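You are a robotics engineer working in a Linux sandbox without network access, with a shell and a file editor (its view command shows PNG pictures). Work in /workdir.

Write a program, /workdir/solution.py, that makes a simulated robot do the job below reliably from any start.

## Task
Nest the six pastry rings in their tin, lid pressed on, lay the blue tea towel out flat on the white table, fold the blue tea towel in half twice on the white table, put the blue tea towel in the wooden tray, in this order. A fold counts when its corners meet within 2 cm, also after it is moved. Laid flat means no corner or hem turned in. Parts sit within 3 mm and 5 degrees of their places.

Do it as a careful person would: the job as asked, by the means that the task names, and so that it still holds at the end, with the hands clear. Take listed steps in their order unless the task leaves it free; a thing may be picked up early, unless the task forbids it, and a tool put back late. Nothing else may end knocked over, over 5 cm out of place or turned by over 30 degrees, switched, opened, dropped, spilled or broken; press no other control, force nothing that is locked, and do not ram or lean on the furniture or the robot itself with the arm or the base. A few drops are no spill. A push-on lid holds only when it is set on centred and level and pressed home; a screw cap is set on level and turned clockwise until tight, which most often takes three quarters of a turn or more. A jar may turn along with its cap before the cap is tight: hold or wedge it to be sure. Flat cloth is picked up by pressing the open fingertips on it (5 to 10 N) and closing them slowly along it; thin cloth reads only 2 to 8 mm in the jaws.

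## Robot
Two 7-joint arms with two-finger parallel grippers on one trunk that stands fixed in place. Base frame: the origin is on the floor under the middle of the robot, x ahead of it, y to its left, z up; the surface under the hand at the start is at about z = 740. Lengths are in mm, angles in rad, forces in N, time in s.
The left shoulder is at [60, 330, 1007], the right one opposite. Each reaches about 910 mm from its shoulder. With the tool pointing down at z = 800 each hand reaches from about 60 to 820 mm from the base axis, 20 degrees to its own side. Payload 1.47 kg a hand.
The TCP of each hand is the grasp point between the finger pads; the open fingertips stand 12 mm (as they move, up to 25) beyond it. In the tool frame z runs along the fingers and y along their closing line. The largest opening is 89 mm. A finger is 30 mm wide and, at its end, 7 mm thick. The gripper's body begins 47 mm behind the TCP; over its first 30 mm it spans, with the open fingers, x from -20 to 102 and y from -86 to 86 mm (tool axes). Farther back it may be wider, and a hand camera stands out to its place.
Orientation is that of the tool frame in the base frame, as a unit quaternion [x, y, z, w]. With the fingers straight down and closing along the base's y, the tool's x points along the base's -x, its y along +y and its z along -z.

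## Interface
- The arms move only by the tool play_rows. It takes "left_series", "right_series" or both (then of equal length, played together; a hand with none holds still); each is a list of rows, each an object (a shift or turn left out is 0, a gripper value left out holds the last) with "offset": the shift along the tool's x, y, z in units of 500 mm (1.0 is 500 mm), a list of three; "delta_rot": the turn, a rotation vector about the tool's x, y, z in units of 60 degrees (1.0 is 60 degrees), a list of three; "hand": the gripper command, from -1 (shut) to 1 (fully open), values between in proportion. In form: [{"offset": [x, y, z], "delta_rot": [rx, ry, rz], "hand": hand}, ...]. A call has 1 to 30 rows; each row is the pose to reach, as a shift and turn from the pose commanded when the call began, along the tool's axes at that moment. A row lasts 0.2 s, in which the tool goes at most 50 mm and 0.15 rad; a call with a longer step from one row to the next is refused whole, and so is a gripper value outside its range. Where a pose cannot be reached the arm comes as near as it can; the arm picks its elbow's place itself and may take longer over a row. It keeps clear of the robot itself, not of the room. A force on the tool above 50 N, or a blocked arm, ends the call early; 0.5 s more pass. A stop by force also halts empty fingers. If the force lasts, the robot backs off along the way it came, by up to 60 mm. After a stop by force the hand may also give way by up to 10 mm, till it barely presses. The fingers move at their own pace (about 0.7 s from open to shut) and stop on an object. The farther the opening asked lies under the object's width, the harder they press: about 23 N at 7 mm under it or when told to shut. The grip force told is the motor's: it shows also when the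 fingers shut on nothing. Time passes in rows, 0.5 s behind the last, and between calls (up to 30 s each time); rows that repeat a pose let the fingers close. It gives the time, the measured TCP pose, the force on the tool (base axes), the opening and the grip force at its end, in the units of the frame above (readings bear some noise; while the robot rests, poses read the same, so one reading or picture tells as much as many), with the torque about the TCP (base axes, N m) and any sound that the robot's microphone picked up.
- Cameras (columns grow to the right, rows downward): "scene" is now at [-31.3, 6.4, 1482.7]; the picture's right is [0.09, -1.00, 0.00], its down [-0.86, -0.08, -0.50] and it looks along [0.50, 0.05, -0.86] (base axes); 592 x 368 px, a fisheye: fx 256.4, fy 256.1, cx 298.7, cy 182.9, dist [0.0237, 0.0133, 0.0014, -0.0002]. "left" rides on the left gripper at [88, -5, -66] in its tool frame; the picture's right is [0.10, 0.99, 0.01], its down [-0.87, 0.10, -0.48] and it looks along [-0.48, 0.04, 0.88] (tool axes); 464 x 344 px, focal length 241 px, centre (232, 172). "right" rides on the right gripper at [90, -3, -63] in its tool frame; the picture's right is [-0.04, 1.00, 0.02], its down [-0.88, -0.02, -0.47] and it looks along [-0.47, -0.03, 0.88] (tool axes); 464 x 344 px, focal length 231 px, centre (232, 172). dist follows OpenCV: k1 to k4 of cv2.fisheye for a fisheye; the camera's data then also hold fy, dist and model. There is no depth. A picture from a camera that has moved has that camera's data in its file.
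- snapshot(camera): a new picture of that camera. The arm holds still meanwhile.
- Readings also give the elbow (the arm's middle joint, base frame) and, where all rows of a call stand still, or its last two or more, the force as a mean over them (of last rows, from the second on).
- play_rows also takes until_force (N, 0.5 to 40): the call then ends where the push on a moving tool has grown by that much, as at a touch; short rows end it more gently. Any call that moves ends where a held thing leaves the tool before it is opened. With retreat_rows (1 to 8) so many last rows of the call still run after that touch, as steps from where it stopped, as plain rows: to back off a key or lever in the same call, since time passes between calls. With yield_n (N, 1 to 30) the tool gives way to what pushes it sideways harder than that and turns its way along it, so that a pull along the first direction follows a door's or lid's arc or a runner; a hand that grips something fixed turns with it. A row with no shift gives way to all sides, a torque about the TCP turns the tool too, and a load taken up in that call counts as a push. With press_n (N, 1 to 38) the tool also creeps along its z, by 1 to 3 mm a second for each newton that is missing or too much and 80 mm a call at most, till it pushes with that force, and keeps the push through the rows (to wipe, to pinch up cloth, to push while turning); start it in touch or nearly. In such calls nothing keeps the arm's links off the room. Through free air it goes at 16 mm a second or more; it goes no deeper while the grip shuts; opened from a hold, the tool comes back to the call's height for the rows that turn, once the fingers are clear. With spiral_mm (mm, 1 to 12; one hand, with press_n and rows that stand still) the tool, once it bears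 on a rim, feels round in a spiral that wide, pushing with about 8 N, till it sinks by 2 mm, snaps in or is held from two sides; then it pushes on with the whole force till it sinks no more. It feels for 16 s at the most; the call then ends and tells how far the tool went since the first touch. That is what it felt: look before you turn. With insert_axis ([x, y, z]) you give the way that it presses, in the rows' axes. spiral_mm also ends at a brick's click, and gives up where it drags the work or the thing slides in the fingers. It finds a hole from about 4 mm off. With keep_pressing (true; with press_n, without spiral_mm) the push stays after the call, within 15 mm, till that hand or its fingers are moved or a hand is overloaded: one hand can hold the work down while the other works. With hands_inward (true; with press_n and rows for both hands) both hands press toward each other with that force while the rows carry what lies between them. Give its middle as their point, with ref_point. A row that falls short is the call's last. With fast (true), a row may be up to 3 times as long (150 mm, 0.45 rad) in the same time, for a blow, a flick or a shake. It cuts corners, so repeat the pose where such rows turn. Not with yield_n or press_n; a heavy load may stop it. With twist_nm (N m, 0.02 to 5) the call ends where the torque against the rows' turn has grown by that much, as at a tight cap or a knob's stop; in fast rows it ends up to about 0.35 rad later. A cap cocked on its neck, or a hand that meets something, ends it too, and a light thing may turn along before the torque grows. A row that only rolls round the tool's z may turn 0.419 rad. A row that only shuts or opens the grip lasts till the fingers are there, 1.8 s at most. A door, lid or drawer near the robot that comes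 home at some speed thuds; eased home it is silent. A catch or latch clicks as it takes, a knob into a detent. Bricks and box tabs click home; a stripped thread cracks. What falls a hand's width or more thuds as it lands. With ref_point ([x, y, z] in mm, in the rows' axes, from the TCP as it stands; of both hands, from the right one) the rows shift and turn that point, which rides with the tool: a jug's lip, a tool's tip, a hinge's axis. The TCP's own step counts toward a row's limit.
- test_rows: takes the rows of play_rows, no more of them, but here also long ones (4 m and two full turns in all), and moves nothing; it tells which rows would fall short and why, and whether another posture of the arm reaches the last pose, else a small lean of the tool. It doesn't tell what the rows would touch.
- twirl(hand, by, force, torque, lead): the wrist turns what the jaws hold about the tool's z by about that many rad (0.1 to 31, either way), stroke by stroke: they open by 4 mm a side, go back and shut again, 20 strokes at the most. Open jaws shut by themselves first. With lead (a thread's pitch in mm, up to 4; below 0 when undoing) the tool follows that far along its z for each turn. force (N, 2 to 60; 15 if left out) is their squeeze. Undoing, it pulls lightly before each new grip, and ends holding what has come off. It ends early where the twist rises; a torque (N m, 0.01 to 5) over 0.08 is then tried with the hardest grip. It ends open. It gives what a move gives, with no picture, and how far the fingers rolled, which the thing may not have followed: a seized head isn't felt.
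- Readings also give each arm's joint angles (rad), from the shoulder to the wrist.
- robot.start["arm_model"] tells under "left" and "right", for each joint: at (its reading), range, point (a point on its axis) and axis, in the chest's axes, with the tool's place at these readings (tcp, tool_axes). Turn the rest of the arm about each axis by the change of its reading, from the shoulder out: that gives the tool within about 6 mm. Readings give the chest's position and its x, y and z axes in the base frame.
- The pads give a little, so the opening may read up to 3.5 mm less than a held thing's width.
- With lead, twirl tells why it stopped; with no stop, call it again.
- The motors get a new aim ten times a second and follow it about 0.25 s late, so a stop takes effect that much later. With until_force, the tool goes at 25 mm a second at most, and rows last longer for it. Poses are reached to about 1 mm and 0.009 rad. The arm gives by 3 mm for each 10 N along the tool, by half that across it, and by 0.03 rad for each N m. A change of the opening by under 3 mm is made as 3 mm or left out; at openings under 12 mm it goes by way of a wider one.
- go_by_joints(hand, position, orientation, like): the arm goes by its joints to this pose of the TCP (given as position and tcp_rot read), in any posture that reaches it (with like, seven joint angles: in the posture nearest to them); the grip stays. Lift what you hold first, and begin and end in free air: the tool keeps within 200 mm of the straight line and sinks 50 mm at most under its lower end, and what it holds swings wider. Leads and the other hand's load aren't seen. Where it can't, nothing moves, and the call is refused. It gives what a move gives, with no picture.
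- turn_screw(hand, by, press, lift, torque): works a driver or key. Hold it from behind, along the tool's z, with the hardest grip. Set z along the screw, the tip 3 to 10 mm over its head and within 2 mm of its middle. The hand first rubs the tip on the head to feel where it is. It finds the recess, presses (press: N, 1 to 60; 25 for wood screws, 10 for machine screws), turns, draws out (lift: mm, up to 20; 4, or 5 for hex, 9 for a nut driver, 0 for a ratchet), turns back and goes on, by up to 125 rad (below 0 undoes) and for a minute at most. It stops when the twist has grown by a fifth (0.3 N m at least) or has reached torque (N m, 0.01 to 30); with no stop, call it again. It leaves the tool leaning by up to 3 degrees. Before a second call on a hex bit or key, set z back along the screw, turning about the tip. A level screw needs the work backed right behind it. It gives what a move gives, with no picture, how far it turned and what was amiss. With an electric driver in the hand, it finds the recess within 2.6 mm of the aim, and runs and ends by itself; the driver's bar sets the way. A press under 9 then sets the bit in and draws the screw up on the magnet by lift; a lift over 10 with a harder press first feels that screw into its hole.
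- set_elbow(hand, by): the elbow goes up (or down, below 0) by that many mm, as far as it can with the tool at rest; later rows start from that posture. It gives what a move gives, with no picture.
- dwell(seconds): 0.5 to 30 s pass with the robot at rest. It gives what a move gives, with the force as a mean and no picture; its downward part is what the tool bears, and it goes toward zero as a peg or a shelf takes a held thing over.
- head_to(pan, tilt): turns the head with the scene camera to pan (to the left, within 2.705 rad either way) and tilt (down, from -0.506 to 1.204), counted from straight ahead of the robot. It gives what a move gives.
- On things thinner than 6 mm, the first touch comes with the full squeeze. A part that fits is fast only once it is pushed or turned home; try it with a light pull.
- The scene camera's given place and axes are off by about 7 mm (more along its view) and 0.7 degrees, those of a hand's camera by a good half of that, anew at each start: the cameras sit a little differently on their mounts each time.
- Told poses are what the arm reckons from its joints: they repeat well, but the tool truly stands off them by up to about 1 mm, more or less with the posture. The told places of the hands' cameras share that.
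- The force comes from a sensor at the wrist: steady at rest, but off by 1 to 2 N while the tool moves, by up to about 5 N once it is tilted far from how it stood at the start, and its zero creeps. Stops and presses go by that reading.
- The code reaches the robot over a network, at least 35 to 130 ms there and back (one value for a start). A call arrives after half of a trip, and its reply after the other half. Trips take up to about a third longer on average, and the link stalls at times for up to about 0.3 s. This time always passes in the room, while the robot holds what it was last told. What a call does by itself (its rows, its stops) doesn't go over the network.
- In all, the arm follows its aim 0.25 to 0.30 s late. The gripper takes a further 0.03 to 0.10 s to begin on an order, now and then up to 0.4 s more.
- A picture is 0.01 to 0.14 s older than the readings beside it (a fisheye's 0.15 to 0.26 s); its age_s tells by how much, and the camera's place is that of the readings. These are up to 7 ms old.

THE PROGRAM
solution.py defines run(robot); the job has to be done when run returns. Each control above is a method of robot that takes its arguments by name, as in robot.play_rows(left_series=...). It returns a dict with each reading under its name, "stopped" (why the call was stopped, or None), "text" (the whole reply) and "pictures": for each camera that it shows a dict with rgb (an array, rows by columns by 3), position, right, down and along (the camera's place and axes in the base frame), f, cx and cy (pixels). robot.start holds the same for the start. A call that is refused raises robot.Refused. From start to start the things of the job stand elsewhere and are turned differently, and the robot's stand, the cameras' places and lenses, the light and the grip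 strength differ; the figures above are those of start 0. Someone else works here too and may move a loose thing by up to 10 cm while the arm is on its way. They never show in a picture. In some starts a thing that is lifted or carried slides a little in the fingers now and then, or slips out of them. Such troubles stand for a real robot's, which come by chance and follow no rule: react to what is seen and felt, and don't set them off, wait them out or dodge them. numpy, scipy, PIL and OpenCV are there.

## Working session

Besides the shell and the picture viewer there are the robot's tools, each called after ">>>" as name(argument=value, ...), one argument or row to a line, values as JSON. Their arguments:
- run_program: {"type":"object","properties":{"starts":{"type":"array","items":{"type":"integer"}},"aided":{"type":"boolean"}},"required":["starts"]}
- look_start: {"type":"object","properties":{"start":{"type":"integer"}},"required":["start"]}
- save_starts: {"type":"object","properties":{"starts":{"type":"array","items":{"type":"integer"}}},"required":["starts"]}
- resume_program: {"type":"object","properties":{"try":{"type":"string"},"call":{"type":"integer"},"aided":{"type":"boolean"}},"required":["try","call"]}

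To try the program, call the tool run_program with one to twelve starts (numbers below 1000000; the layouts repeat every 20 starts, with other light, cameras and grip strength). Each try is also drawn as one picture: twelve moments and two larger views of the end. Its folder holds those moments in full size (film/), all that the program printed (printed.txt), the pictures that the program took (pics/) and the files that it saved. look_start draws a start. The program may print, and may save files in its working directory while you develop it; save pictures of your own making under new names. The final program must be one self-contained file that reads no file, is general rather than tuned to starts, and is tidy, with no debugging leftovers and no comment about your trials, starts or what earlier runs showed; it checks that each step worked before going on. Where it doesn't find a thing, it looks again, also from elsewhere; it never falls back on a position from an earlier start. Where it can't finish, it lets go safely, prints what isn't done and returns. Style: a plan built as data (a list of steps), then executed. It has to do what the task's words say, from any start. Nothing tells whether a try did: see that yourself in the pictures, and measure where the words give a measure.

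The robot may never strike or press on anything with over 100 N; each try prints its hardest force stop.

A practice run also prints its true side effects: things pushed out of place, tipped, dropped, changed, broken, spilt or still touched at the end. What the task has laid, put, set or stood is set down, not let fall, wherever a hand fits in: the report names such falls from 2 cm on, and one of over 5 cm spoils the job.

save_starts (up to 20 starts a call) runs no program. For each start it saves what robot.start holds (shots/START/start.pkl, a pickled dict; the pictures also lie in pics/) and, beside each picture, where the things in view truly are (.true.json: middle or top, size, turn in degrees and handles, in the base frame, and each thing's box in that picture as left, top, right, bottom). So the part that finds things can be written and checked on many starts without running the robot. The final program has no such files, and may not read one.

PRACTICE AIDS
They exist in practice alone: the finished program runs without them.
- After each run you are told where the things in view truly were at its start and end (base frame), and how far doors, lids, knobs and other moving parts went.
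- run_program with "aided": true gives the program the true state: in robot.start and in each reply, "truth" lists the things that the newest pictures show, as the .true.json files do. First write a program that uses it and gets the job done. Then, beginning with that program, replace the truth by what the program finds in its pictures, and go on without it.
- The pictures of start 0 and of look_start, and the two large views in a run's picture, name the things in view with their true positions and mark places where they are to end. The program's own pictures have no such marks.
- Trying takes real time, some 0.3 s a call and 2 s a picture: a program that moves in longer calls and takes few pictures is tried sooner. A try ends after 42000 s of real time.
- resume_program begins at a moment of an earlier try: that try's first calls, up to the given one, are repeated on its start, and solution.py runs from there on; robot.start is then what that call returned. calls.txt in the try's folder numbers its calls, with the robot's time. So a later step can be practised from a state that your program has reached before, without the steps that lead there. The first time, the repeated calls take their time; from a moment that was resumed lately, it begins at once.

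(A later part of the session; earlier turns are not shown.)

```bash
cd /workdir && cat src/72_towel.py src/90_plan.py
```

```text
class TowelWork:
    """Spreads the towel in the lane between the tin and the tray, folds it and puts it away."""

    def __init__(self, bench):
        self.bench, self.rig, self.hands = bench, bench.rig, Hands(bench)
        self.tried = []  # the tips at which the towel, as it lies, did not come up

    @property
    def lane(self):
        """The frame of the free lane: from the front edge, along its middle."""
        bench = self.bench
        left = bench.table.local(bench.tin.centre)[1] - LID_RADIUS
        right = bench.table.local(bench.tray.place(rectangle(TRAY_SIZE)))[:, 1].max()
        return Frame(bench.table.place((0, max((left + right) / 2, left - TOWEL_WIDTH / 2 - 55))), bench.table.yaw)

    def abreast(self, depth, height, span, turns=(1, 1), lean=0.0, swing=0.0, tilts=(0.0, 0.0), across=0.0):
        """Both hands side by side over the lane.

        turns: each wrist's outward turn, in right angles. lean: the fingers point ahead by this much.
        swing: the pair is turned about its middle. tilts: each hand's fingers point inward by this much.
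        """
        line = Frame(self.lane.place((depth, across)), self.lane.yaw + swing)
        return {hand: self.hands.spot(hand, line.place((0, SIDE[hand] * span / 2)), height,
                                      line.yaw + SIDE[hand] * turned * np.pi / 2, (lean, -SIDE[hand] * inward) @ line.axes)
                for hand, turned, inward in zip(HANDS, turns, tilts)}

    # Looking

    def border(self, views, centre=None, half=380.0, cell=1.5, height=3.0):
        grid = Grid.around(self.lane.place((250, 0)) if centre is None else centre, half, cell)
        return outline(towel_mask(views, grid, self.bench.z + height, self.bench.table), grid)

    def look_down(self, hand, xy, height, yaw):
        """A picture of a place from a hand that stands this high."""
        self.hands.carry({hand: self.hands.spot(hand, xy + (45 - 0.3 * height) * heading(yaw), height, yaw)},
                         step=45, hold=1, opening=OPEN)
        return self.rig.look(hand)

    def survey(self, depth, height, across=0.0):
        """Pictures from both hands over the lane."""
        self.hands.carry(self.abreast(depth, height, 250, tilts=(0.35, 0.35), across=across), step=45, hold=1, opening=OPEN)
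        return [self.rig.look(hand) for hand in HANDS]

    def sheet(self, folds, slack=14.0):
        """The towel's outline in the lane, which has to be that of so many folds, and the pictures that show it."""
        depth, height, length, width = SHAPES[folds]
        views = self.survey(depth, height)
        across = self.lane.local(self.border(views))[:, 1].mean()
        if abs(across) > 50:
            views = self.survey(depth, height, across)
        sheet = fit_sheet(self.border(views), self.lane.yaw)
        for near, far in ((0, 1), (3, 2)):
            side = sheet.corners[near] - sheet.corners[far]
            if folds and self.lane.local(sheet.corners[near])[0] < 5 and np.linalg.norm(side) > length - OVERHANG[folds] - 24:
                sheet.corners[near] = sheet.corners[far] + (length - 2) * unit(side)
        if not sheet.measures(length, width, slack) or self.bench.off_tray(sheet.corners).min() < 0:
            raise Stuck("the towel does not lie " + ("squarely folded" if folds else "flat"))
        return sheet, views

    # Finding a short edge

    def room(self, xy):
        """How far a place lies from the tin, the tray and the drop in front of the table."""
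        bench = self.bench
        return min(distance(xy, bench.tin.centre) - LID_RADIUS, bench.off_tray(xy), bench.table.local(xy)[0] + 15)

    def take_tip(self, hand, tip, turned):
        """Look at a tip from close by and pinch it; if it stays down, reach lower with the outer finger."""
        for rise in (0.0, 3.5):
            view = self.look_down(hand, tip.place, 125, self.hands.across(hand, tip, turned))
            border = self.border([view], tip.place, 130, 1.0)
            outward = border @ -tip.inward - 3 * np.maximum(np.linalg.norm(border - tip.place, axis=1) - 30, 0)
            close = tip_at(border, int(outward.argmax()))
            if distance(close.place, tip.place) > 55 or self.room(close.place) < ELBOW_ROOM - 7:
                raise Stuck("the towel's tip was no longer in its place")
            with suppress(Stuck):
                return self.hands.scoop({hand: close}, turned, 52, rise)
            self.hands.release([hand], 52)
        raise Stuck("the towel's tip did not come up")

    def take_any_tip(self, middle):
        """Pinch a tip, if possible an open corner of one layer, or else the towel's middle; gives the hand."""
        bench = self.bench
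        bench.park("left")
        views = [self.look_down("right", middle + (0, 10), 360, -np.pi / 2)]
        border = self.border(views, middle)

        def strain(tip, hand):
            return max(distance(tip.place, SHOULDER[hand]) - FULL_REACH, 0) - 0.02 * SIDE[hand] * self.lane.local(tip.place)[1]

        def merit(choice):
            tip = choice[0]
            misses = sum(distance(tip.place, place) < 40 for place in self.tried)
            return (1000 * corner_likeness(views, tip, bench.z + 3) - 0.4 * self.lane.local(tip.place)[0]
                    - strain(*choice) - 400 * misses)

        choices = [(tip, min(HANDS, key=partial(strain, tip))) for tip in find_tips(border) if self.room(tip.place) > ELBOW_ROOM]
        if not choices:
            self.hands.gather({"right": (border.mean(axis=0), -np.pi / 2, (0.0, 0.0))}, 60, floor=TRAY_FLOOR + 5)
            return "right"
        for spare in range(min(len(choices), 3))[::-1]:
            tip, hand = max(choices, key=merit)
            self.tried.append(tip.place)
            bench.park(OTHER[hand])
            self.take_tip(hand, tip, 0)
            if self.rig.opening(hand) < ONE_PLEAT or not spare:
                return hand
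            self.rig.shift([hand], z=-12)
            self.hands.release([hand], 52)
            self.rig.shift([hand], z=70)

    def take_lowest_corner(self, hand):
        """Draw the lowest corner of the hanging towel out over the table and pinch it; gives how far it hung."""
        hands, lane, holder, side = self.hands, self.lane, OTHER[hand], SIDE[hand]

        def held(across, height):
            return hands.spot(holder, lane.place((140, side * across)), height, lane.yaw - 0.4 * side)

        aside, yaw = lane.place((140, side * 310)), lane.yaw + side * 1.5 * np.pi
        hands.carry({holder: [hands.spot(holder, hands.tips(holder), 130), held(60, 600)],
                     hand: [hands.spot(hand, lane.place((200, side * 350)), 240),
                            hands.spot(hand, aside, 240, yaw, 0.55 * heading(yaw))]})
        self.tried.clear()
        hands.release([hand], OPEN)
        plane = Grid((-160, 200), (160, 550), 2.0)
        squares = blue_squares(hanging_dye(self.rig.look(hand), hands.tips(holder), lane.axes[0], plane), plane)
        length = plane.xy[squares, 1].max(initial=280) + 12
        hands.carry({holder: [held(140, length + 40), held(0, length - 40), held(-230, length - 215)]}, step=25)
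        view = self.look_down(hand, lane.place((140, side * 90)), 250, yaw)
        tip = farthest_tip(self.border([view], lane.place((140, side * 60)), 250), side * lane.axes[1])
        if side * lane.local(tip.place)[1] < -30 or self.room(tip.place) < ELBOW_ROOM:
            raise Stuck("the towel's lowest corner did not come to lie in the open")
        self.take_tip(hand, tip, 2)
        return length

    def open_tips(self, view):
        """The tips that lie free in front of the hands."""
        return [tip for tip in find_tips(self.border([view]))
                if self.lane.local(tip.place)[0] < 260 and self.room(tip.place) > ELBOW_ROOM]

    def lay_loose_corners(self, length):
        """Spread the hands and trail the towel's loose corners onto the table behind them.

        The hand next to the uppermost corner keeps its hold and is given; the other one lets go.
        """
        hands, lane = self.hands, self.lane

        def ridge(depth, height, span):
            return {hand: hands.spot(hand, lane.place((depth, SIDE[hand] * span / 2 - 15)), height) for hand in HANDS}

        hands.carry(ridge(90, 350, hands.span()))
        span = hands.stretch(min(length - 15, 480))
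        hands.carry(together(ridge(20, 350, span), ridge(100, 270, span), ridge(350, 125, span)), step=25)
        tips = [lane.local(tip.place) for tip in self.open_tips(self.rig.look("scene"))]
        keeper = HANDS[int(min(tips, key=tuple)[1] < -15)] if tips else min(HANDS, key=self.rig.opening)
        self.lay_down(OTHER[keeper])
        return keeper

    def lay_down(self, hand):
        """Lay one hand's part of the towel down at the back, and raise the hand."""
        hands, place = self.hands, self.lane.place((330, 145 * SIDE[hand] - 15))
        hands.carry({hand: hands.spot(hand, place, 40)})
        hands.release([hand], 50)
        hands.carry({hand: hands.spot(hand, place, 180)}, step=45)

    def take_next_corner(self, hand):
        """Pinch the loose corner that shares a short edge with the other hand's; False if it does not show."""
        lane, held = self.lane, self.hands.tips(OTHER[hand])
        view = self.look_down(hand, lane.place((160, -40 * SIDE[hand])), 250, lane.yaw + SIDE[hand] * np.pi)

        def misfit(tip):
            return abs(distance(at(tip.place, self.bench.z), held) - TOWEL_WIDTH + 70) + 50 * abs(tip.angle - np.pi / 2)

        tips = [tip for tip in self.open_tips(view) if misfit(tip) < 75]
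        if tips:
            self.take_tip(hand, min(tips, key=misfit), 1)
        else:
            self.bench.park(hand)
        return bool(tips)

    def take_short_edge(self, middle):
        """Pass the towel from hand to hand till they have the corners of a short edge; gives the hand that had its first."""
        keeper = self.take_any_tip(middle)
        for _ in range(7):
            length = self.take_lowest_corner(OTHER[keeper])
            if length > TOWEL_LENGTH - 20:
                keeper = self.lay_loose_corners(length)
                if not self.take_next_corner(OTHER[keeper]):
                    continue
                if self.rig.opening(keeper) < ONE_PLEAT:
                    return keeper
            keeper = OTHER[keeper]
            self.hands.carry({keeper: self.hands.spot(keeper, self.lane.place((160, 70 * SIDE[keeper])), 110)})
            self.lay_down(OTHER[keeper])
        raise Stuck("no short edge of the towel was found")

    def hang(self, span, limit, turns):
        """Raise the towel by two corners and draw them apart; gives the span at which to carry it."""
        self.hands.carry(self.abreast(HANG_DEPTH, HANG, span, turns))
        return self.hands.stretch(limit)

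    def hanging_width(self):
        top, plane = at(self.lane.place((HANG_DEPTH, 0)), self.bench.z + HANG), Grid((-220, 90), (220, 240), 3.0)
        dye = ndimage.uniform_filter(hanging_dye(self.rig.look("scene"), top, self.lane.axes[1], plane), 5)
        mask = largest_patch(ndimage.grey_closing(dye, 7) > max(0.15, 0.3 * np.percentile(dye, 99)))
        return mask.sum(axis=0).mean() * plane.cell

    def untwist(self, keeper):
        """Turn the hand whose corner was not seen till the towel hangs wide; gives the hands' span and turns."""
        self.hands.carry(self.abreast(HANG_DEPTH, 220, 250, [0.5 if hand == keeper else 1 for hand in HANDS]))
        widths = {}
        for turned in (0.7, 3):
            turns = tuple(turned if hand == keeper else 1.2 for hand in HANDS)
            span = self.hang(235, 265, turns)
            widths[span, turns] = self.hanging_width()
            if widths[span, turns] > TOWEL_WIDTH - 32:
                break
        span, turns = max(widths, key=widths.get)
        self.hands.carry(self.abreast(HANG_DEPTH, HANG, span, turns))
        return span, turns

    def take_corners(self, depth, end):
        """Pinch both corners of the towel's far (1) or near (-1) end, sliding it clear first; False unless they lie open."""
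        for needed in (ELBOW_ROOM, ELBOW_ROOM, ELBOW_ROOM - 5):
            border = self.border(self.survey(depth, 200))
            tips = {hand: farthest_tip(border, (end, SIDE[hand]) @ self.lane.axes) for hand in HANDS}
            left, right = (tips[hand].place for hand in HANDS)
            if abs(distance(left, right) - TOWEL_WIDTH + 12) > 24 or not all(tip.square for tip in tips.values()):
                break
            if min(self.room(left), self.room(right)) > needed:
                self.hands.scoop(tips, 1, 44)
                return True
            start = Frame((left + right) / 2, bearing(left - right) - np.pi / 2)
            aside = np.clip(-self.lane.local(start.origin)[1], -40, 40)
            self.hands.slide(start, Frame(start.place((30, aside)), self.lane.yaw), -40 * end)
        return False

    def open_out(self):
        """Get hold of a short edge and trail the other one flat over the table."""
        self.bench.park(*HANDS)
        border = self.border([self.rig.look("scene")], half=600, cell=3.0)
        nearly_flat = cv2.contourArea(border.astype(np.float32)) > 0.8 * TOWEL_LENGTH * TOWEL_WIDTH
        if nearly_flat and self.take_corners(120, -1):
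            span, turns = self.hang(265, 300, (1, 1)), (1, 1)
        else:
            span, turns = self.untwist(self.take_short_edge(border.mean(axis=0)))
        self.hands.carry(together(*[self.abreast(depth, height, span, turns) for depth, height in
                                    ((490, 475), (240, 360), (-30, 200), (130, 120), (130, 30))]))
        self.hands.release(HANDS, 50)
        self.hands.carry(self.abreast(130, 140, span, turns), step=45)

    # Laying out, folding and putting away

    def lay_flat(self):
        """Take the towel up by its far corners and draw it flat over the table's front edge."""
        hands = self.hands
        if not self.take_corners(220, 1):
            raise Stuck("the towel's far corners do not lie open")
        span = self.hang(265, 300, (1, 1))
        hands.carry(together(*[self.abreast(depth, height, span, (turned, turned), lean) for depth, height, turned, lean in (
            (-45, HANG, 1, 0), (-45, 420, 1, 0), (60, 370, 1, 0), (240, 180, 1, 0), (410, 50, 1.3, 0), (480, 16, 1.5, 0.4))]))
        hands.release(HANDS, 30)
        self.rig.shift(HANDS, z=35, opening=60)

    def draw_back(self):
        """Draw the flat towel back by its near end, which unrolls the tips that were pinched."""
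        start = self.sheet(0, 30)[0].frame
        self.hands.slide(start, Frame(start.place((-24, 0)), start.yaw), 38 - TOWEL_LENGTH / 2)

    def square_up(self):
        """Press the corners flat by pairs, and draw out the shorter diagonal till the towel lies square."""
        for round_ in range(3):
            sheet, _ = self.sheet(0, 16)
            pairs = sorted(({"left": sheet.tip(index + 2), "right": sheet.tip(index)} for index in (0, 1)),
                           key=lambda pair: distance(pair["left"].place, pair["right"].place))
            short, long = (distance(pair["left"].place, pair["right"].place) for pair in pairs)
            if not round_:
                self.hands.press(pairs[1])
            elif long - short < 9:
                return
            self.hands.press(pairs[0], pull=min(0.4 * (long - short), 9))

    def spread(self):
        self.open_out()
        self.lay_flat()
        self.draw_back()
        self.square_up()

    def fold(self):
        """Lift the towel by the middles of its long edges and draw both halves over the front edge together."""
        hands, lane = self.hands, self.lane
        sheet, views = self.sheet(0)
        left, right = edge_middles(views, sheet.corners, self.bench.z + 3)
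        crease = Frame((left + right) / 2, (2 * sheet.frame.yaw + bearing(left - right) - np.pi / 2) / 3)
        span, drop = distance(left, right) - 32, TOWEL_LENGTH / 2
        hands.gather({hand: (crease.place((0, SIDE[hand] * span / 2)), crease.yaw + SIDE[hand] * np.pi / 2, (0.0, 0.0))
                      for hand in HANDS}, 46)
        held, end = partial(self.abreast, span=span - 3), drop + 75
        hands.carry({hand: shifted(self.rig.aim[hand], -2 * SIDE[hand] * crease.axes[1], drop - 20) for hand in HANDS})
        hands.carry(together(held(lane.local(crease.origin)[0], drop + 25), held(-45, drop + 25), held(-45, drop - 50),
                             held(40, drop - 75), held(end - 110, 55, lean=-0.2), held(end - 30, 25, lean=-0.5),
                             held(end, 12, lean=-0.5)), step=25)
        hands.release(HANDS, 26)
        hands.carry(together(held(end + 22, 52, lean=-0.5), held(end, 130)))

    def slide_to_edge(self, folds, across=-10):
        """Slide the folded towel till its loose ends overhang the table; gives its corners."""
        lane, length = self.lane, SHAPES[folds][2]
        for _ in range(4):
            sheet, _ = self.sheet(folds, 20)
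            if np.abs(lane.local(sheet.corners[[0, 3]])[:, 0] + OVERHANG[folds]).max() < 9:
                return sheet.corners
            goal = Frame(lane.place((length / 2 - OVERHANG[folds] - 3, across)), lane.yaw)
            if folds == 1:
                self.hands.slide(sheet.frame, goal, -35)
            else:
                self.bench.park("left")
                self.hands.slide(sheet.frame, goal, 8, ["right"])
        raise Stuck("the towel did not slide to the table's edge")

    def lying_end(self):
        """The frame of the end that lies on the table below the hands: its origin is the right corner."""
        lane = self.lane
        depth, across = lane.local(self.border([self.rig.look(hand) for hand in HANDS], lane.place((100, 0)), 220, 1.0)).T
        end = (depth < depth.min() + 25) & (np.abs(across) < 70)
        side = (np.abs(depth - depth.min() - 40) < 20) & (across < 0)
        if end.sum() < 20 or not side.any():
            raise Stuck("the towel's end did not come to lie on the table")
        slope, offset = np.polyfit(across[end], depth[end], 1)
        right = np.median(across[side])
        return Frame(lane.place((offset + slope * right, right)), lane.yaw - slope)

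    def fold_again(self):
        """Lift the folded towel by one side, trail the other side onto the table and lay the first back on it."""
        hands, lane = self.hands, self.lane
        _, _, crease, loose = self.slide_to_edge(1)
        edge, width = Frame(loose, bearing(crease - loose)), distance(crease, loose)
        swings = np.linspace(-np.pi / 2, 0, 6)
        hands.carry(together(*[self.abreast(130, 150, 290, (2.5, 1), swing=swing) for swing in swings[[2, 0]]]), step=45)
        hands.carry({"left": hands.spot("left", crease, 100), "right": hands.spot("right", loose, 100)})
        beside = hands.clasp("right", lane.place((-FINGER_WIDTH / 2 - 4, lane.local(loose)[1])), -lane.axes[1], lane.yaw - np.pi)
        hands.scoop({"left": Tip(crease, unit((-1, -1) @ edge.axes), np.pi / 2)}, 1.5, 46, 1.5)
        grips = {"left": np.array([27, width - 31]), "right": np.array([36, edge.local(beside)[0] - 3])}
        held = partial(self.abreast, span=grips["left"][1] - grips["right"][1] - 3, turns=(3, 1), tilts=(0.25, 0))
        hands.carry(together(held(130, 200, swing=swings[0]), *[held(130, 335, swing=swing) for swing in swings]), step=25)
        hands.carry(together(held(-45, 335), held(-45, 250), held(40, 225), held(325, 125)), step=25)
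        end = self.lying_end()

        def over(ahead, height, lean, turns=(2.5, 1)):
            return {hand: hands.spot(hand, end.place(grips[hand] + (ahead, 9)), height, end.yaw + SIDE[hand] * turned * np.pi / 2,
                                     (lean, tilt) @ end.axes) for hand, turned, tilt in zip(HANDS, turns, (-0.25, 0))}

        hands.carry(over(100, 110, 0, (3, 1)), step=15, hold=1)
        end = self.lying_end()
        hands.carry(together(over(60, 85, 0.2), over(20, 50, 0.4)), step=15)
        hands.carry(over(0, 20, 0.5), step=10, hold=1)
        hands.release(HANDS, 30)
        hands.carry(over(-25, 50, 0.5), opening=70)
        hands.carry(over(20, 130, 0))
        hands.press({"right": Tip(end.origin, unit((1, 1) @ end.axes), np.pi / 2)}, floor=4)

    def in_tray(self):
        """The towel's outline in the tray."""
        bench, tray = self.bench, self.bench.tray
        bench.travel({"right": reaching("right", tray.place((0, 70)), bench.z + 230, tray.yaw - np.pi / 2)}, hold=1, opening=OPEN)
        view = self.rig.look("right")
        bench.note_tray(view, tray)
        return fit_sheet(self.border([view], tray.origin, 260, height=TRAY_FLOOR + 5), tray.yaw)

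    def put_away(self):
        """Take the folded towel by its four loose corners, so that they stay together, and trail it into the tray."""
        bench, hands, lane = self.bench, self.hands, self.lane
        bench.find_tray()
        loose = self.slide_to_edge(2, next(across for across in range(-10, 500, 10) if distance(
            lane.place((-20, across - TOWEL_LENGTH / 4 - 100)), SHOULDER["right"]) > LEAST_REACH))[0]
        bench.park("left")
        hands.carry({"right": hands.spot("right", loose, 100, lane.yaw - np.pi)})
        hands.clasp("right", lane.place((-FINGER_WIDTH / 2 - 4, lane.local(loose)[1])), lane.axes[1], lane.yaw - np.pi)
        start = Frame(loose, lane.yaw + np.pi / 2)
        tray = Frame(bench.tray.origin, bench.tray.yaw + np.pi * (distance(bench.tray.origin, SHOULDER["right"]) < 470))
        goal = Frame(tray.place((10 - TOWEL_LENGTH / 4, TOWEL_WIDTH / 4)), tray.yaw)
        grip = np.array([37, FINGER_WIDTH / 2 + 1 - OVERHANG[2]])
        slant = bearing((TOWEL_LENGTH / 4, -TOWEL_WIDTH / 4) - grip)

        def held(corner, back, height, lean, hanging):
            """A pose over the line from the grip through the towel's middle, along which the towel hangs."""
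            facing = Frame(corner.place(grip) + back * heading(corner.yaw + slant), corner.yaw + hanging * slant)
            return hands.spot("right", facing.origin, TRAY_FLOOR + height, facing.yaw - 1.5 * np.pi, (lean, -hanging * slant) @ facing.axes)

        rise = ((25, 45, 0.4, 0.2), (85, 90, 0.2, 0.6), (180, 165, 0, 1), (225, 210, 0, 1), (225, 295, 0, 1))
        hands.carry({"right": [held(start, *stage) for stage in rise]}, step=20)
        hands.carry({"right": [held(goal, *stage) for stage in rise[::-1]]}, step=20)
        hands.carry({"right": held(goal, 0, 20, 0.5, 0)}, step=10, hold=1)
        hands.release(["right"], 30)
        self.rig.shift(["right"], -25 * goal.axes[0], 30, opening=70)
        hands.carry({"right": held(goal, 20, 110, 0, 0)})
        hands.press({"right": Tip(goal.origin, unit((1, -1) @ goal.axes), np.pi / 2)}, floor=TRAY_FLOOR + 4)

    def check_put_away(self):
        sheet = self.in_tray()
        if not sheet.measures(TOWEL_LENGTH / 2, TOWEL_WIDTH / 2, 16) or self.bench.off_tray(sheet.corners).max() > 0:
            raise Stuck("the towel does not lie folded in the tray")

    def let_go(self):
        """Bring what the hands still hold of the towel down in the lane, and clear them."""
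        hands, rig = self.hands, self.rig

        def bring(depth, height):
            way = self.lane.place((depth, 0)) - np.mean([hands.tips(hand)[:2] for hand in hands.holding], axis=0)
            rig.move({hand: hands.spot(hand, hands.tips(hand)[:2] + way, height) for hand in hands.holding}, step=30)

        with suppress(Stuck):
            self.bench.park(*set(HANDS) - hands.holding)
        if any(hands.tips(hand)[2] > self.bench.z + 60 for hand in hands.holding):
            bring(150, 430)
            for hand in [hand for hand in hands.holding if rig.opening(hand) < EMPTY]:
                hands.release([hand], OPEN)
                self.bench.park(hand)
            if hands.holding:
                bring(380, 65 if len(hands.holding) == 2 else 35)
        if hands.holding:
            hands.release(list(hands.holding), 50)
        self.bench.park(*HANDS)


# ---------------------------------------------------------------- the plan


@dataclass
class Step:
    """A step of the job. Its functions raise Stuck where they fail.

    check: looks whether the step's result holds; the steps without one test theirs as they go.
    """
    name: str
    work: Callable
    let_go: Callable
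    tries: int
    check: Optional[Callable] = None


def make_plan(bench):
    tin, towel, park = TinWork(bench), TowelWork(bench), partial(bench.park, *HANDS)
    return [
        Step("look over the table", bench.explore, park, 3),
        *[Step(f"nest the {name} ring", partial(tin.nest, radius), tin.let_go, 7)
          for name, radius in zip(RING_NAMES, RING_RADII)],
        Step("press the lid on", tin.close, tin.let_go, 7),
        Step("lay the towel out flat", towel.spread, towel.let_go, 10, partial(towel.sheet, 0)),
        Step("fold the towel in half", towel.fold, towel.let_go, 5, partial(towel.sheet, 1)),
        Step("fold the towel in half again", towel.fold_again, towel.let_go, 5, partial(towel.sheet, 2)),
        Step("put the towel in the tray", towel.put_away, towel.let_go, 4, towel.check_put_away),
        Step("clear the hands", park, park, 2),
    ]


def succeeds(step, action):
    try:
        if action:
            action()
    except Stuck as trouble:
        print(f"{step.name}: {trouble}")
        return False
    return True


def run(robot):
    """Work through the plan; after a failure, go on behind the last step whose result still holds."""
    plan, done = make_plan(Bench(robot)), 0
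    while done < len(plan):
        step = plan[done]
        if succeeds(step, step.work) and succeeds(step, step.check):
            done += 1
            continue
        succeeds(step, step.let_go)
        step.tries -= 1
        if not step.tries:
            print("Not done:", "; ".join(step.name for step in plan[done:-1]))
            return
        while done and not succeeds(plan[done - 1], plan[done - 1].check):
            done -= 1
    print("Done.")
```

```bash
cd /workdir && cat src/00_head.py src/35_arms.py src/40_rig.py src/50_bench.py
```

```text
"""Nest six pastry rings in their tin, close it, then spread, fold and put away a tea towel.

Lengths are in mm, angles in rad and forces in N; places are in the robot's base frame.
"""
from contextlib import suppress
from dataclasses import dataclass
from functools import partial
from typing import Callable, Optional

import cv2
import numpy as np
from scipy import ndimage, optimize, signal
from scipy.spatial.distance import cdist
from scipy.spatial.transform import Rotation

HANDS = ("left", "right")
SIDE = {"left": 1, "right": -1}
OTHER = {"left": "right", "right": "left"}
SHOULDER = {hand: np.array([60.0, 330.0 * SIDE[hand]]) for hand in HANDS}
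EASY_REACH = 630.0  # from the shoulder, seen from above, with the tool pointing down
FULL_REACH = 690.0
LEAST_REACH = 215.0
SHOULDER_Z = 1007.0
ARM_LENGTH = 636.0  # from the shoulder to the wrist's bend, a little short of straight
WRIST_CRANK = 76.0
WRIST_LENGTH = 247.0
WRIST_RANGE = 2.85
EASY_POSTURE = [-0.4, -0.8, -0.1, 2.4, -0.1, 1.6, -2.1]  # of a parked arm, far from its joints' ends
OPEN = 89.0
FINGER_WIDTH = 30.0
FINGER_THICKNESS = 7.0
ROUGH_TABLE_Z = 740.0

RING_NAMES = ("largest", "large", "medium", "small", "very small", "smallest")
RING_RADII = (29.5, 25.7, 21.9, 18.1, 14.3, 10.5)
RING_HEIGHT = 30.0
WALL = 1.8
TIN_RADIUS = 34.1
TIN_HEIGHT = 37.0
TIN_FLOOR = 4.0
LID_RADIUS = 37.0
LID_HEIGHT = 9.0
LID_SEAT = 30.0  # the height of the lid's lower edge on the closed tin
KNOB_RADIUS = 11.0
KNOB_TOP = 28.0
TRAY_SIZE = (300.0, 230.0)
TRAY_HEIGHT = 30.0
TRAY_FLOOR = 6.0
TOWEL_LENGTH = 470.0
TOWEL_WIDTH = 330.0
TOWEL_ROWS = 12  # of blue squares, each with a pale stripe on one side
STRIPE = 0.3  # the stripe's share of a row


class Stuck(Exception):
    """A step cannot be finished."""


# ---------------------------------------------------------------- what the arms can do

# A hand as balls in tool axes (x, y, z, radius): fingers, body, camera and wrist.
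HAND_BALLS = np.array([(0, 0, 10, 24), (0, 0, -20, 34), (0, 42, -70, 36), (0, -42, -70, 36),
                       (0, 0, -115, 52), (0, 0, -170, 50), (0, 0, -240, 62),
                       (95, 0, -76, 32), (62, 0, -115, 22)], float)


def clearance(tool, other):
    """The gap between two hands."""
    first, second = (hand[:3] + HAND_BALLS[:, :3] @ tool_axes(hand).T for hand in (tool, other))
    apart = np.linalg.norm(first[:, None] - second, axis=-1)
    return float((apart - HAND_BALLS[:, 3] - HAND_BALLS[:, 3:]).min())


def arm_slack(hand, tool):
    """How much farther the arm could stretch."""
    fingers = tool_axes(tool)[:, 2]
    wrist = tool[:3] - WRIST_LENGTH * fingers - at(SHOULDER[hand], SHOULDER_Z)
    crank = unit(np.cross(fingers, [-wrist[1], wrist[0], 0]))
    return ARM_LENGTH - float(np.linalg.norm(wrist - WRIST_CRANK * crank))


def tips_at(xy, z, yaw, lean=(0.0, 0.0), opening=0.0):
    """The pose that puts the middle between the fingertips at a place."""
    tool = pose(xy, z, yaw, lean)
    tool[:3] -= fingertip(opening) * tool_axes(tool)[:, 2]
    return tool


def reaching(hand, xy, z, yaw, lean=(0.0, 0.0)):
    """Like tips_at, with the fingers leaning outward as far as it takes to get there."""
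    outward = unit(np.subtract(xy[:2], SHOULDER[hand]))
    tools = [tips_at(xy, z, yaw, lean + extra * outward) for extra in np.arange(0, 1.3, 0.025)]
    return max(tools, key=lambda tool: min(arm_slack(hand, tool), 0.0))


def within_wrist(hand, xy, yaw):
    """The nearest yaw that the wrist can take at this place."""
    middle = bearing(np.subtract(xy[:2], SHOULDER[hand])) + SIDE[hand] * np.pi
    return float(np.clip(yaw, middle - WRIST_RANGE, middle + WRIST_RANGE))


def yaw_choices(hand, xy, yaw, period=np.pi):
    """The yaws that are the same to the jaws and that the wrist can take."""
    yaws = yaw + period * np.arange(-round(12 / period), round(12 / period) + 1)
    return [choice for choice in yaws if within_wrist(hand, xy, choice) == choice]


# ---------------------------------------------------------------- the robot


class Rig:
    """The robot, moved by tool poses in the base frame."""

    def __init__(self, robot):
        self.robot = robot
        self.now = robot.start
        self.mount = {}
        self.white = {}
        self.aim = {}
        for hand in HANDS:
            outward = bearing(self.position(hand)[:2] - SHOULDER[hand])
            wrist = self.now[f"{hand}_joint angles"][-1] + np.pi
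            self.aim[hand] = self.measured(hand, outward + SIDE[hand] * wrist)

    def position(self, hand):
        return np.array(self.now[f"{hand}_position"], float)

    def axes(self, hand):
        return Rotation.from_quat(self.now[f"{hand}_tcp_rot"]).as_matrix()

    def opening(self, hand):
        return float(self.now[f"{hand}_gripper_width"])

    def force(self, hand):
        return np.array(self.now[f"{hand}_contact_force"], float)

    def measured(self, hand, near_yaw=None):
        near_yaw = self.aim[hand][3] if near_yaw is None else near_yaw
        axes = self.axes(hand)
        lean = unit(axes[:2, 2]) * np.arccos(np.clip(-axes[2, 2], -1, 1))
        yaw = bearing(turn([-lean[1], lean[0], 0]) @ -axes[:, 0])
        position = self.position(hand)
        return pose(position, position[2], near_yaw + wrap(yaw - near_yaw), lean)

    def call(self, control, **arguments):
        try:
            reply = getattr(self.robot, control)(**arguments)
        except self.robot.Refused as refusal:
            raise Stuck(f"the robot refused: {refusal}") from refusal
        if "left_position" in reply:
            self.now = reply
        return reply

    def look(self, camera):
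        picture = self.call("snapshot", camera=camera)["pictures"][camera]
        view = View(picture, self.mount.get(camera))
        view.white = self.white.get(camera)
        if camera in self.mount:
            view.hide_gripper(self.position(camera), self.axes(camera), self.opening(camera), 1.5)
        return view

    def rows(self, hand, path, openings=None):
        origin, axes = self.aim[hand][:3], tool_axes(self.aim[hand])
        rows = [{"offset": ((tool[:3] - origin) @ axes / 500).tolist(),
                 "delta_rot": (turn_vector(axes.T @ tool_axes(tool)) * 3 / np.pi).tolist()}
                for tool in path]
        for row, opening in zip(rows, [] if openings is None else openings):
            row["hand"] = float(np.clip(2 * opening / OPEN - 1, -1, 1))
        return rows

    def paths(self, goals, step, hold=0):
        """Rows' poses through each hand's waypoints, at most `step` apart and in time with each other."""
        corners = np.array([np.vstack([self.aim[hand], goals[hand]]) for hand in goals])
        legs = []
        for start, end in zip(np.moveaxis(corners, 1, 0), np.moveaxis(corners, 1, 0)[1:]):
            way = np.linalg.norm((end - start).reshape(-1, 2, 3), axis=-1) / [step, 0.12]
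            legs.extend(np.linspace(start, end, max(int(np.ceil(way.max() - 1e-6)), 1) + 1)[1:])
        return dict(zip(goals, np.moveaxis(np.array(legs + legs[-1:] * hold), 1, 0)))

    def move(self, goals, step=45.0, hold=0, opening=None, **options):
        """Take the hands through their waypoints; True unless they were stopped or fell well short."""
        paths = self.paths(goals, step, hold)
        rest = np.arange(len(next(iter(paths.values()))))
        openings = None if opening is None else np.broadcast_to(opening, len(rest))
        elbows_raised = False
        while len(rest):
            part = rest[:30]
            series = {f"{hand}_series": self.rows(hand, path[part], None if opening is None else openings[part])
                      for hand, path in paths.items()}
            reply = self.call("play_rows", **series, **options)
            early = reply["stopped"] or "out of reach" in reply["text"]
            misses = np.max([self.off(hand, path[part]) for hand, path in paths.items()], axis=0)
            last = misses.argmin() if early else len(part) - 1
            for hand, path in paths.items():
                self.aim[hand] = path[part[last]].copy()
                self.follow(hand, 0.0 if early else 2.5)
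            short = early and misses[last] > 12
            if reply["stopped"] or (short and elbows_raised):
                return False
            if short:
                self.raise_elbows()
                elbows_raised = True
            rest = rest[last if short else last + 1:]
        return True

    def raise_elbows(self):
        """Elbows that have sunk inward get in the other arm's way."""
        for hand in HANDS:
            with suppress(Stuck):
                self.call("set_elbow", hand=hand, by=200)

    def off(self, hand, tools):
        """How far the hand is from each of these poses; a turn counts as the way of a point 100 mm out."""
        gaps = tools - self.measured(hand)
        return np.linalg.norm(np.hstack([gaps[:, :3], 100 * wrap(gaps[:, 3:])]), axis=1)

    def follow(self, hand, slack):
        """Rows count from the commanded pose: where the tool is not there, count from the tool."""
        measured = self.measured(hand)
        for part, limit in ((slice(0, 3), slack), (slice(3, 6), 0.02)):
            if distance(measured[part], self.aim[hand][part]) > limit:
                self.aim[hand][part] = measured[part]

    def relax(self, hand):
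        """Bring a parked arm back to its easy posture, where it can."""
        if np.abs(np.subtract(self.now[f"{hand}_joint angles"], EASY_POSTURE)).max() > 0.6:
            with suppress(Stuck):
                self.call("go_by_joints", hand=hand, position=self.now[f"{hand}_position"],
                          orientation=self.now[f"{hand}_tcp_rot"], like=EASY_POSTURE)
                self.follow(hand, 0.0)

    def go(self, hand, *waypoints, **options):
        return self.move({hand: waypoints}, **options)

    def shift(self, hands, xy=(0.0, 0.0), z=0.0, **options):
        return self.move({hand: shifted(self.aim[hand], xy, z) for hand in hands}, **options)

    def grip(self, hands, opening):
        self.shift(hands, opening=opening)


# ---------------------------------------------------------------- getting to know the table

SWEEPS = ((90, 240), (170, 350), (20, 290))  # depths behind the front edge at which the hands look
CLEAR = 115.0  # a TCP this far over the table passes over everything on it


class Bench:
    """The table and where things stand on it."""

    def __init__(self, robot):
        self.rig = Rig(robot)
        self.z = ROUGH_TABLE_Z
        self.grid = Grid((150, -750), (1050, 750), 5.0)
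        self.cloth = np.zeros(self.grid.shape, bool)
        self.table = self.tray = self.tin = None
        self.parts = []

    def travel(self, goals, **options):
        """Go to these poses over the things on the table."""
        ways = {}
        for hand, goal in goals.items():
            ways[hand] = np.array([self.rig.aim[hand], goal, goal])
            ways[hand][:2, 2] = np.maximum(ways[hand][:2, 2], self.z + CLEAR)
        if not self.rig.move(ways, **options):
            raise Stuck("an arm did not get to its place")

    def park(self, *hands):
        goals = {hand: pose((250, 480 * SIDE[hand]), 1080, SIDE[hand] * np.pi / 2) for hand in hands}
        if any(distance(self.rig.aim[hand][:3], goals[hand][:3]) > 20 for hand in hands):
            self.travel(goals, opening=OPEN)
            for hand in hands:
                self.rig.relax(hand)

    def sweep(self, depths):
        """Pictures from both hands as they pass along the table."""
        views = {hand: [] for hand in HANDS}
        for depth, way in zip(depths, (1, -1)):
            for middle in (155, 5, -145)[::way]:
                self.rig.move({hand: reaching(hand, self.table.place((depth, middle + 175 * SIDE[hand])),
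                                              self.z + 175, SIDE[hand] * np.pi / 2) for hand in HANDS}, hold=1)
                for hand in HANDS:
                    views[hand].append(self.rig.look(hand))
        return views

    def calibrate(self):
        """Find how the hand cameras sit, from their own fingers against the table."""
        fits = {hand: [] for hand in HANDS}
        for depth, middle in ((90, 155), (90, 5), (180, 80), (240, -60)):
            self.travel({hand: pose(self.table.place((depth, middle + 175 * SIDE[hand])), self.z + 200,
                                    SIDE[hand] * np.pi / 2) for hand in HANDS}, opening=OPEN)
            for hand in HANDS:
                view = self.rig.look(hand)
                fits[hand].append(fit_mount(view, self.rig.position(hand), self.rig.axes(hand), self.rig.opening(hand)))
                self.rig.mount[hand] = max(fits[hand], key=lambda fit: fit[1])[0]
            if all(max(share for _, share in fits[hand]) > 0.9 for hand in HANDS):
                break

    def note(self, views):
        """Take stock of the parts and of the cloths in a sweep's pictures."""
        parts, votes = [], np.zeros(self.grid.shape)
        for view in views["left"] + views["right"]:
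            below = view.position[:2] + 110 * unit(view.axes[2, :2])
            parts += spot_parts(view, Grid.around(below, 230, 1.0), self.z)
            red, blue = view.tints()
            dyed, seen = view.sample(at(self.grid.xy, self.z + 20), np.maximum(blue, 0) - red)
            votes += np.where(dyed > 0.22, 1.0, -1.0) * seen
        self.parts = [part for part in distinct(parts) if self.table.local(part.centre)[0] > -20]
        self.cloth = ndimage.binary_opening(ndimage.binary_closing(votes > 0, iterations=3), iterations=2)
        self.cloth &= self.table.local(self.grid.xy)[..., 0] > 30

    def off_tray(self, xy):
        return (np.abs(self.tray.local(xy)) - np.divide(TRAY_SIZE, 2)).max(axis=-1)

    def room(self, xy, without=None):
        """How far places lie from the cloths, the tray and the parts."""
        xy = np.asarray(xy)
        gaps = [self.grid.sample(ndimage.distance_transform_edt(~self.cloth) * self.grid.cell, xy), self.off_tray(xy)]
        gaps += [np.linalg.norm(xy - part.centre, axis=-1) - part.radius for part in self.parts if part is not without]
        return np.min(gaps, axis=0)

    def bare_spot(self, near):
        """A free place on the table that both hands reach."""
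        xy = self.grid.xy.reshape(-1, 2)
        stretch = np.max([np.linalg.norm(xy - SHOULDER[hand], axis=1) for hand in HANDS], axis=0)
        room = np.minimum(self.room(xy), self.table.local(xy)[:, 0] - 10)
        effort = 0.05 * np.linalg.norm(xy - near, axis=1) + np.maximum(stretch - EASY_REACH + 20, 0)
        return xy[np.argmax(np.minimum(room, 70) - effort)]

    def touch_table(self):
        rig, spot = self.rig, self.bare_spot(self.table.place((150, 0)))
        self.park("right")
        self.travel({"left": tips_at(spot, self.z + 30, np.pi / 2)}, opening=0)
        for rise, step in ((0, 2.5), (4, 1.0)):
            rig.shift(["left"], z=rise)
            if rig.go("left", tips_at(spot, self.z - 25, np.pi / 2), step=step, until_force=3):
                raise Stuck("the table was not felt")
        felt = rig.position("left")[2] - fingertip(0)
        if abs(felt - self.z) > 18:
            raise Stuck("something lay where the table was to be felt")
        self.z = felt

    def find_tray(self):
        """The tray, roughly from the head and then closely from the right hand."""
        guesses = [Frame(self.table.place((depth, side)), self.table.yaw + yaw) for depth in range(140, 540, 20)
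                   for side in range(-800, 200, 20) for yaw in (-0.3, -0.15, 0, 0.15, 0.3)]
        self.park(*HANDS)
        rough, _ = find_tray(self.rig.look("scene"), self.z, guesses)
        self.travel({"right": reaching("right", rough.place((-20, 20)), self.z + 260, rough.yaw - np.pi / 2)})
        self.note_tray(self.rig.look("right"), rough)

    def note_tray(self, view, expected):
        tray, score = find_tray(view, self.z, [expected])
        if score < 0.45:
            raise Stuck("the tray was not found")
        self.tray = tray

    def explore(self):
        self.rig.call("head_to", pan=0.0, tilt=0.9)
        self.park(*HANDS)
        self.table = find_front_edge([self.rig.look("scene")], self.z)
        self.find_tray()
        self.calibrate()
        views = self.sweep(SWEEPS[0])
        self.rig.white = {hand: np.median([table_white(view) for view in views[hand]], axis=0) for hand in HANDS}
        self.note(views)
        self.touch_table()
        self.table = find_front_edge(views["left"] + views["right"], self.z)
        self.note(views)
```

```bash
cd /workdir && cat dev/mkx.sh dev/mk.sh; cat dev/z29.py; ls dev | tr '\n' ' '; cat dev/y_base.py | head -120
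```

```text
#!/bin/bash
# mkx.sh "rundirs" experiment.py... : solution that loads the matching state and calls exp(b,w)
cd /workdir
S=$(for d in $1; do grep -h '^STATE' $d/log.txt | tail -1 | cut -d' ' -f3-; done | paste -sd,)
cat > dev/yr.py <<F
def run(robot):
    begin(robot); b=Bench(robot); w=TowelWork(b); snap(b.rig,'scene','first'); t=TRUTH['linen tray']['top']
    load_state(b,min([$S],key=lambda s:distance(s['tray'][0],t[:2]))); save_state(b)
    global rep
    def rep(tag,cams=('scene',)):
        vs=[snap(b.rig,cam,tag.replace(' ','')) for cam in cams]; c=np.array(TRUTH['blue tea towel']['own_corners'],float); c=np.c_[w.lane.local(c),c[:,2]-b.z]
        print(tag,'#%d s%d'%(STATE['calls'],STATE['n']),' '.join('%d,%d,%d'%tuple(p) for p in c.round()),'/'.join('%.1f'%b.rig.opening(h) for h in HANDS if b.rig.opening(h)<20)); return c
    try: exp(b,w)
    except Stuck as e: log('STUCK',e); print('STUCK',e); rep('stuck')
F
shift
bash dev/mk.sh dev/y_base.py "$@" dev/yr.py
#!/bin/bash
# usage: mk.sh experiment.py  -> solution.py = src + helpers + experiment
cd /workdir; cat src/*.py dev/x_base.py "$@" > solution.py; python3 -m py_compile solution.py
def gaps(c): return 'gaps '+' '.join('%d'%(distance(c[i],c[j])) for i in range(4) for j in range(i))+' top %d open %s'%(TRUTH['blue tea towel']['top_z']-Z,TRUTH['blue tea towel']['lies_open'])
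def exp(b,w):
    global Z; Z=b.z
    rig,hands,lane=b.rig,w.hands,w.lane
    w.put_away()
    def see():
        s=w.in_tray(); print(gaps(rep('trayput',('right',))),s.sides.round(),round(s.flaw)); return w.border([rig.look('right')], b.tray.origin, 260, height=TRAY_FLOOR + 5)
    for sg in ((1,-1),(1,1),(-1,-1),(1,-1),(1,1)):
        bd=see(); tip=bd[(bd@(sg@b.tray.axes)).argmax()]; p=tip+28*unit(bd.mean(0)-tip); q=b.tray.place(np.multiply(sg,(104,78))); yaw=b.tray.yaw-np.pi/2
        pr=lambda p,h=2.0:{'right':shifted(hands.resting('right',p,yaw,(0.0,0.0),0),z=TRAY_FLOOR+3+h)}
        hands.carry(together(pr(p,70),pr(p,5)),opening=0)
        rig.move(together(*[pr(p)]*6,pr(q),pr(q)),step=8,press_n=4); rig.shift(['right'],z=70)
    see()
base0.py base1.py common.py crop.py ed.py geo.py hv.py lanes.py lay.py lay2.py lg.py lg.sh lim.py mk.sh mkres.sh mkx.sh mont.py mos.py overview.py par.py pinches.py pm.py t1.py t10.py t11.py t11b.py t12.py t2.py t20.py t21.py t22.py t23.py t24.py t25.py t26.py t27.py t28.py t29.py t3.py t30.py t31.py t32.py t33.py t34.py t35.py t36.py t37.py t38.py t39.py t4.py t40.py t41.py t42.py t5.py t6.py t7.py t8.py t9.py t_cal.py t_cal2.py t_coarse.py t_mount.py top.py tv.py v25.sh x1.py x10.py x11.py x11h.py x12.py x13.py x13h.py x14.py x15.py x15h.py x16.py x17.py x18.py x19.py x2.py x3.py x4.py x5.py x5h.py x6.py x7.py x8.py x9.py x_base.py y1.py y2.py y3.py y4.py y5.py y6.py y7.py y_base.py yr.py z1.py z10.py z11.py z12.py z13.py z14.py z15.py z16.py z17.py z18.py z19.py z2.py z20.py z21.py z22.py z23.py z24.py z25.py z26.py z27.py z28.py z29.py z3.py z4.py z5.py z6.py z7.py z8.py z9.py import inspect as _insp, traceback
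def _fmt(x):
    if isinstance(x,Part): return 'Part(%s r%.0f %.2f)'%(r1(x.centre),x.radius,x.score)
    if isinstance(x,Tip): return 'Tip(%s to%.0f a%.2f)'%(r1(x.place),np.degrees(bearing(x.inward)),x.angle)
    if isinstance(x,Sheet): return 'Sheet(%s sides%s flaw%.1f)'%(x.corners.astype(int).tolist(),np.linalg.norm(x.corners-np.roll(x.corners,-1,0),axis=1).astype(int).tolist(),x.flaw)
    if isinstance(x,Frame): return 'Frame(%s %.1f)'%(r1(x.origin),np.degrees(x.yaw))
    if isinstance(x,np.ndarray): return str(r1(x)) if x.size<13 else 'array%s'%(x.shape,)
    if isinstance(x,(float,np.floating)): return '%.2f'%x
    if isinstance(x,(tuple,list)): return '('+', '.join(map(_fmt,x[:12]))+')'
    if isinstance(x,dict): return '{'+', '.join(k+':'+_fmt(v) for k,v in x.items())+'}'
    if isinstance(x,(View,Grid)) or hasattr(x,'rig'): return '.'
    return str(x)[:300]
def traced(f,name,after=None):
    def w(*a,**k):
        old=STATE['tag']; STATE['tag']=name
        try: r=f(*a,**k)
        finally: STATE['tag']=old
        log('<',name,_fmt(a),'->',_fmt(r),after(*a) if after else ''); return r
    return w
def trace(cls,*names,after=None):
    for n in names:
        if cls is None: globals()[n]=traced(globals()[n],n,after)
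        else: setattr(cls,n,traced(getattr(cls,n),n,after))
def tintruth(*a):
    if 'ring tin' not in TRUTH: return ''
    c=np.array(TRUTH['ring tin']['centre'])
    return 'TRUE tin %s '%c[:2]+' '.join('%s%s/%s'%(k[:7],(np.array(t['centre'])-c).astype(int),t.get('tilt')) for k,t in TRUTH.items() if ('pastry' in k or 'lid' in k) and distance(t['centre'][:2],c[:2])<45)
trace(Bench,'touch_table','find_tray','note','calibrate',after=lambda b,*a:_fmt((b.z,b.table,b.tray,b.parts)))
trace(None,'find_toppled'); trace(TinWork,'inspect','pick','stand_up','land','set_down','centre_ring','lower_into_tin')
trace(TinWork,'measure_nested','fetch',after=lambda t,*a:_fmt((t.tin,t.hollow))+tintruth())
trace(None,'trace_nested')
def _tw(*a):
    t=TRUTH.get('blue tea towel'); return 'TOWEL %s open %s'%(np.array(t['own_corners']).astype(int).tolist(),t['lies_open']) if t else ''
trace(TowelWork,*[n for n in vars(TowelWork) if n.startswith(('take_','open_','lay_','fold','put_','check','hang','square','sheet','slide','lying','untw','draw_'))],after=_tw)
trace(None,'fit_sheet',after=_tw)
trace(Hands,'stretch','gather','scoop','clasp','press',after=lambda h,*a:_fmt([h.rig.opening(k) for k in HANDS]))
def save_state(b):
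    log('STATE',STATE['calls'],repr(dict(z=float(b.z),table=(b.table.origin.tolist(),float(b.table.yaw)),tray=(b.tray.origin.tolist(),float(b.tray.yaw)),tin=b.tin.centre.tolist(),mount={h:m.tolist() for h,m in b.rig.mount.items()},white={h:m.tolist() for h,m in b.rig.white.items()})))
def load_state(b,s):
    b.z=s['z']; b.table=Frame(np.array(s['table'][0]),s['table'][1]); b.tray=Frame(np.array(s['tray'][0]),s['tray'][1]); b.tin=Part(np.array(s['tin']),TIN_RADIUS,1); b.rig.mount={h:np.array(m) for h,m in s['mount'].items()}; b.rig.white={h:np.array(m) for h,m in s['white'].items()}
```

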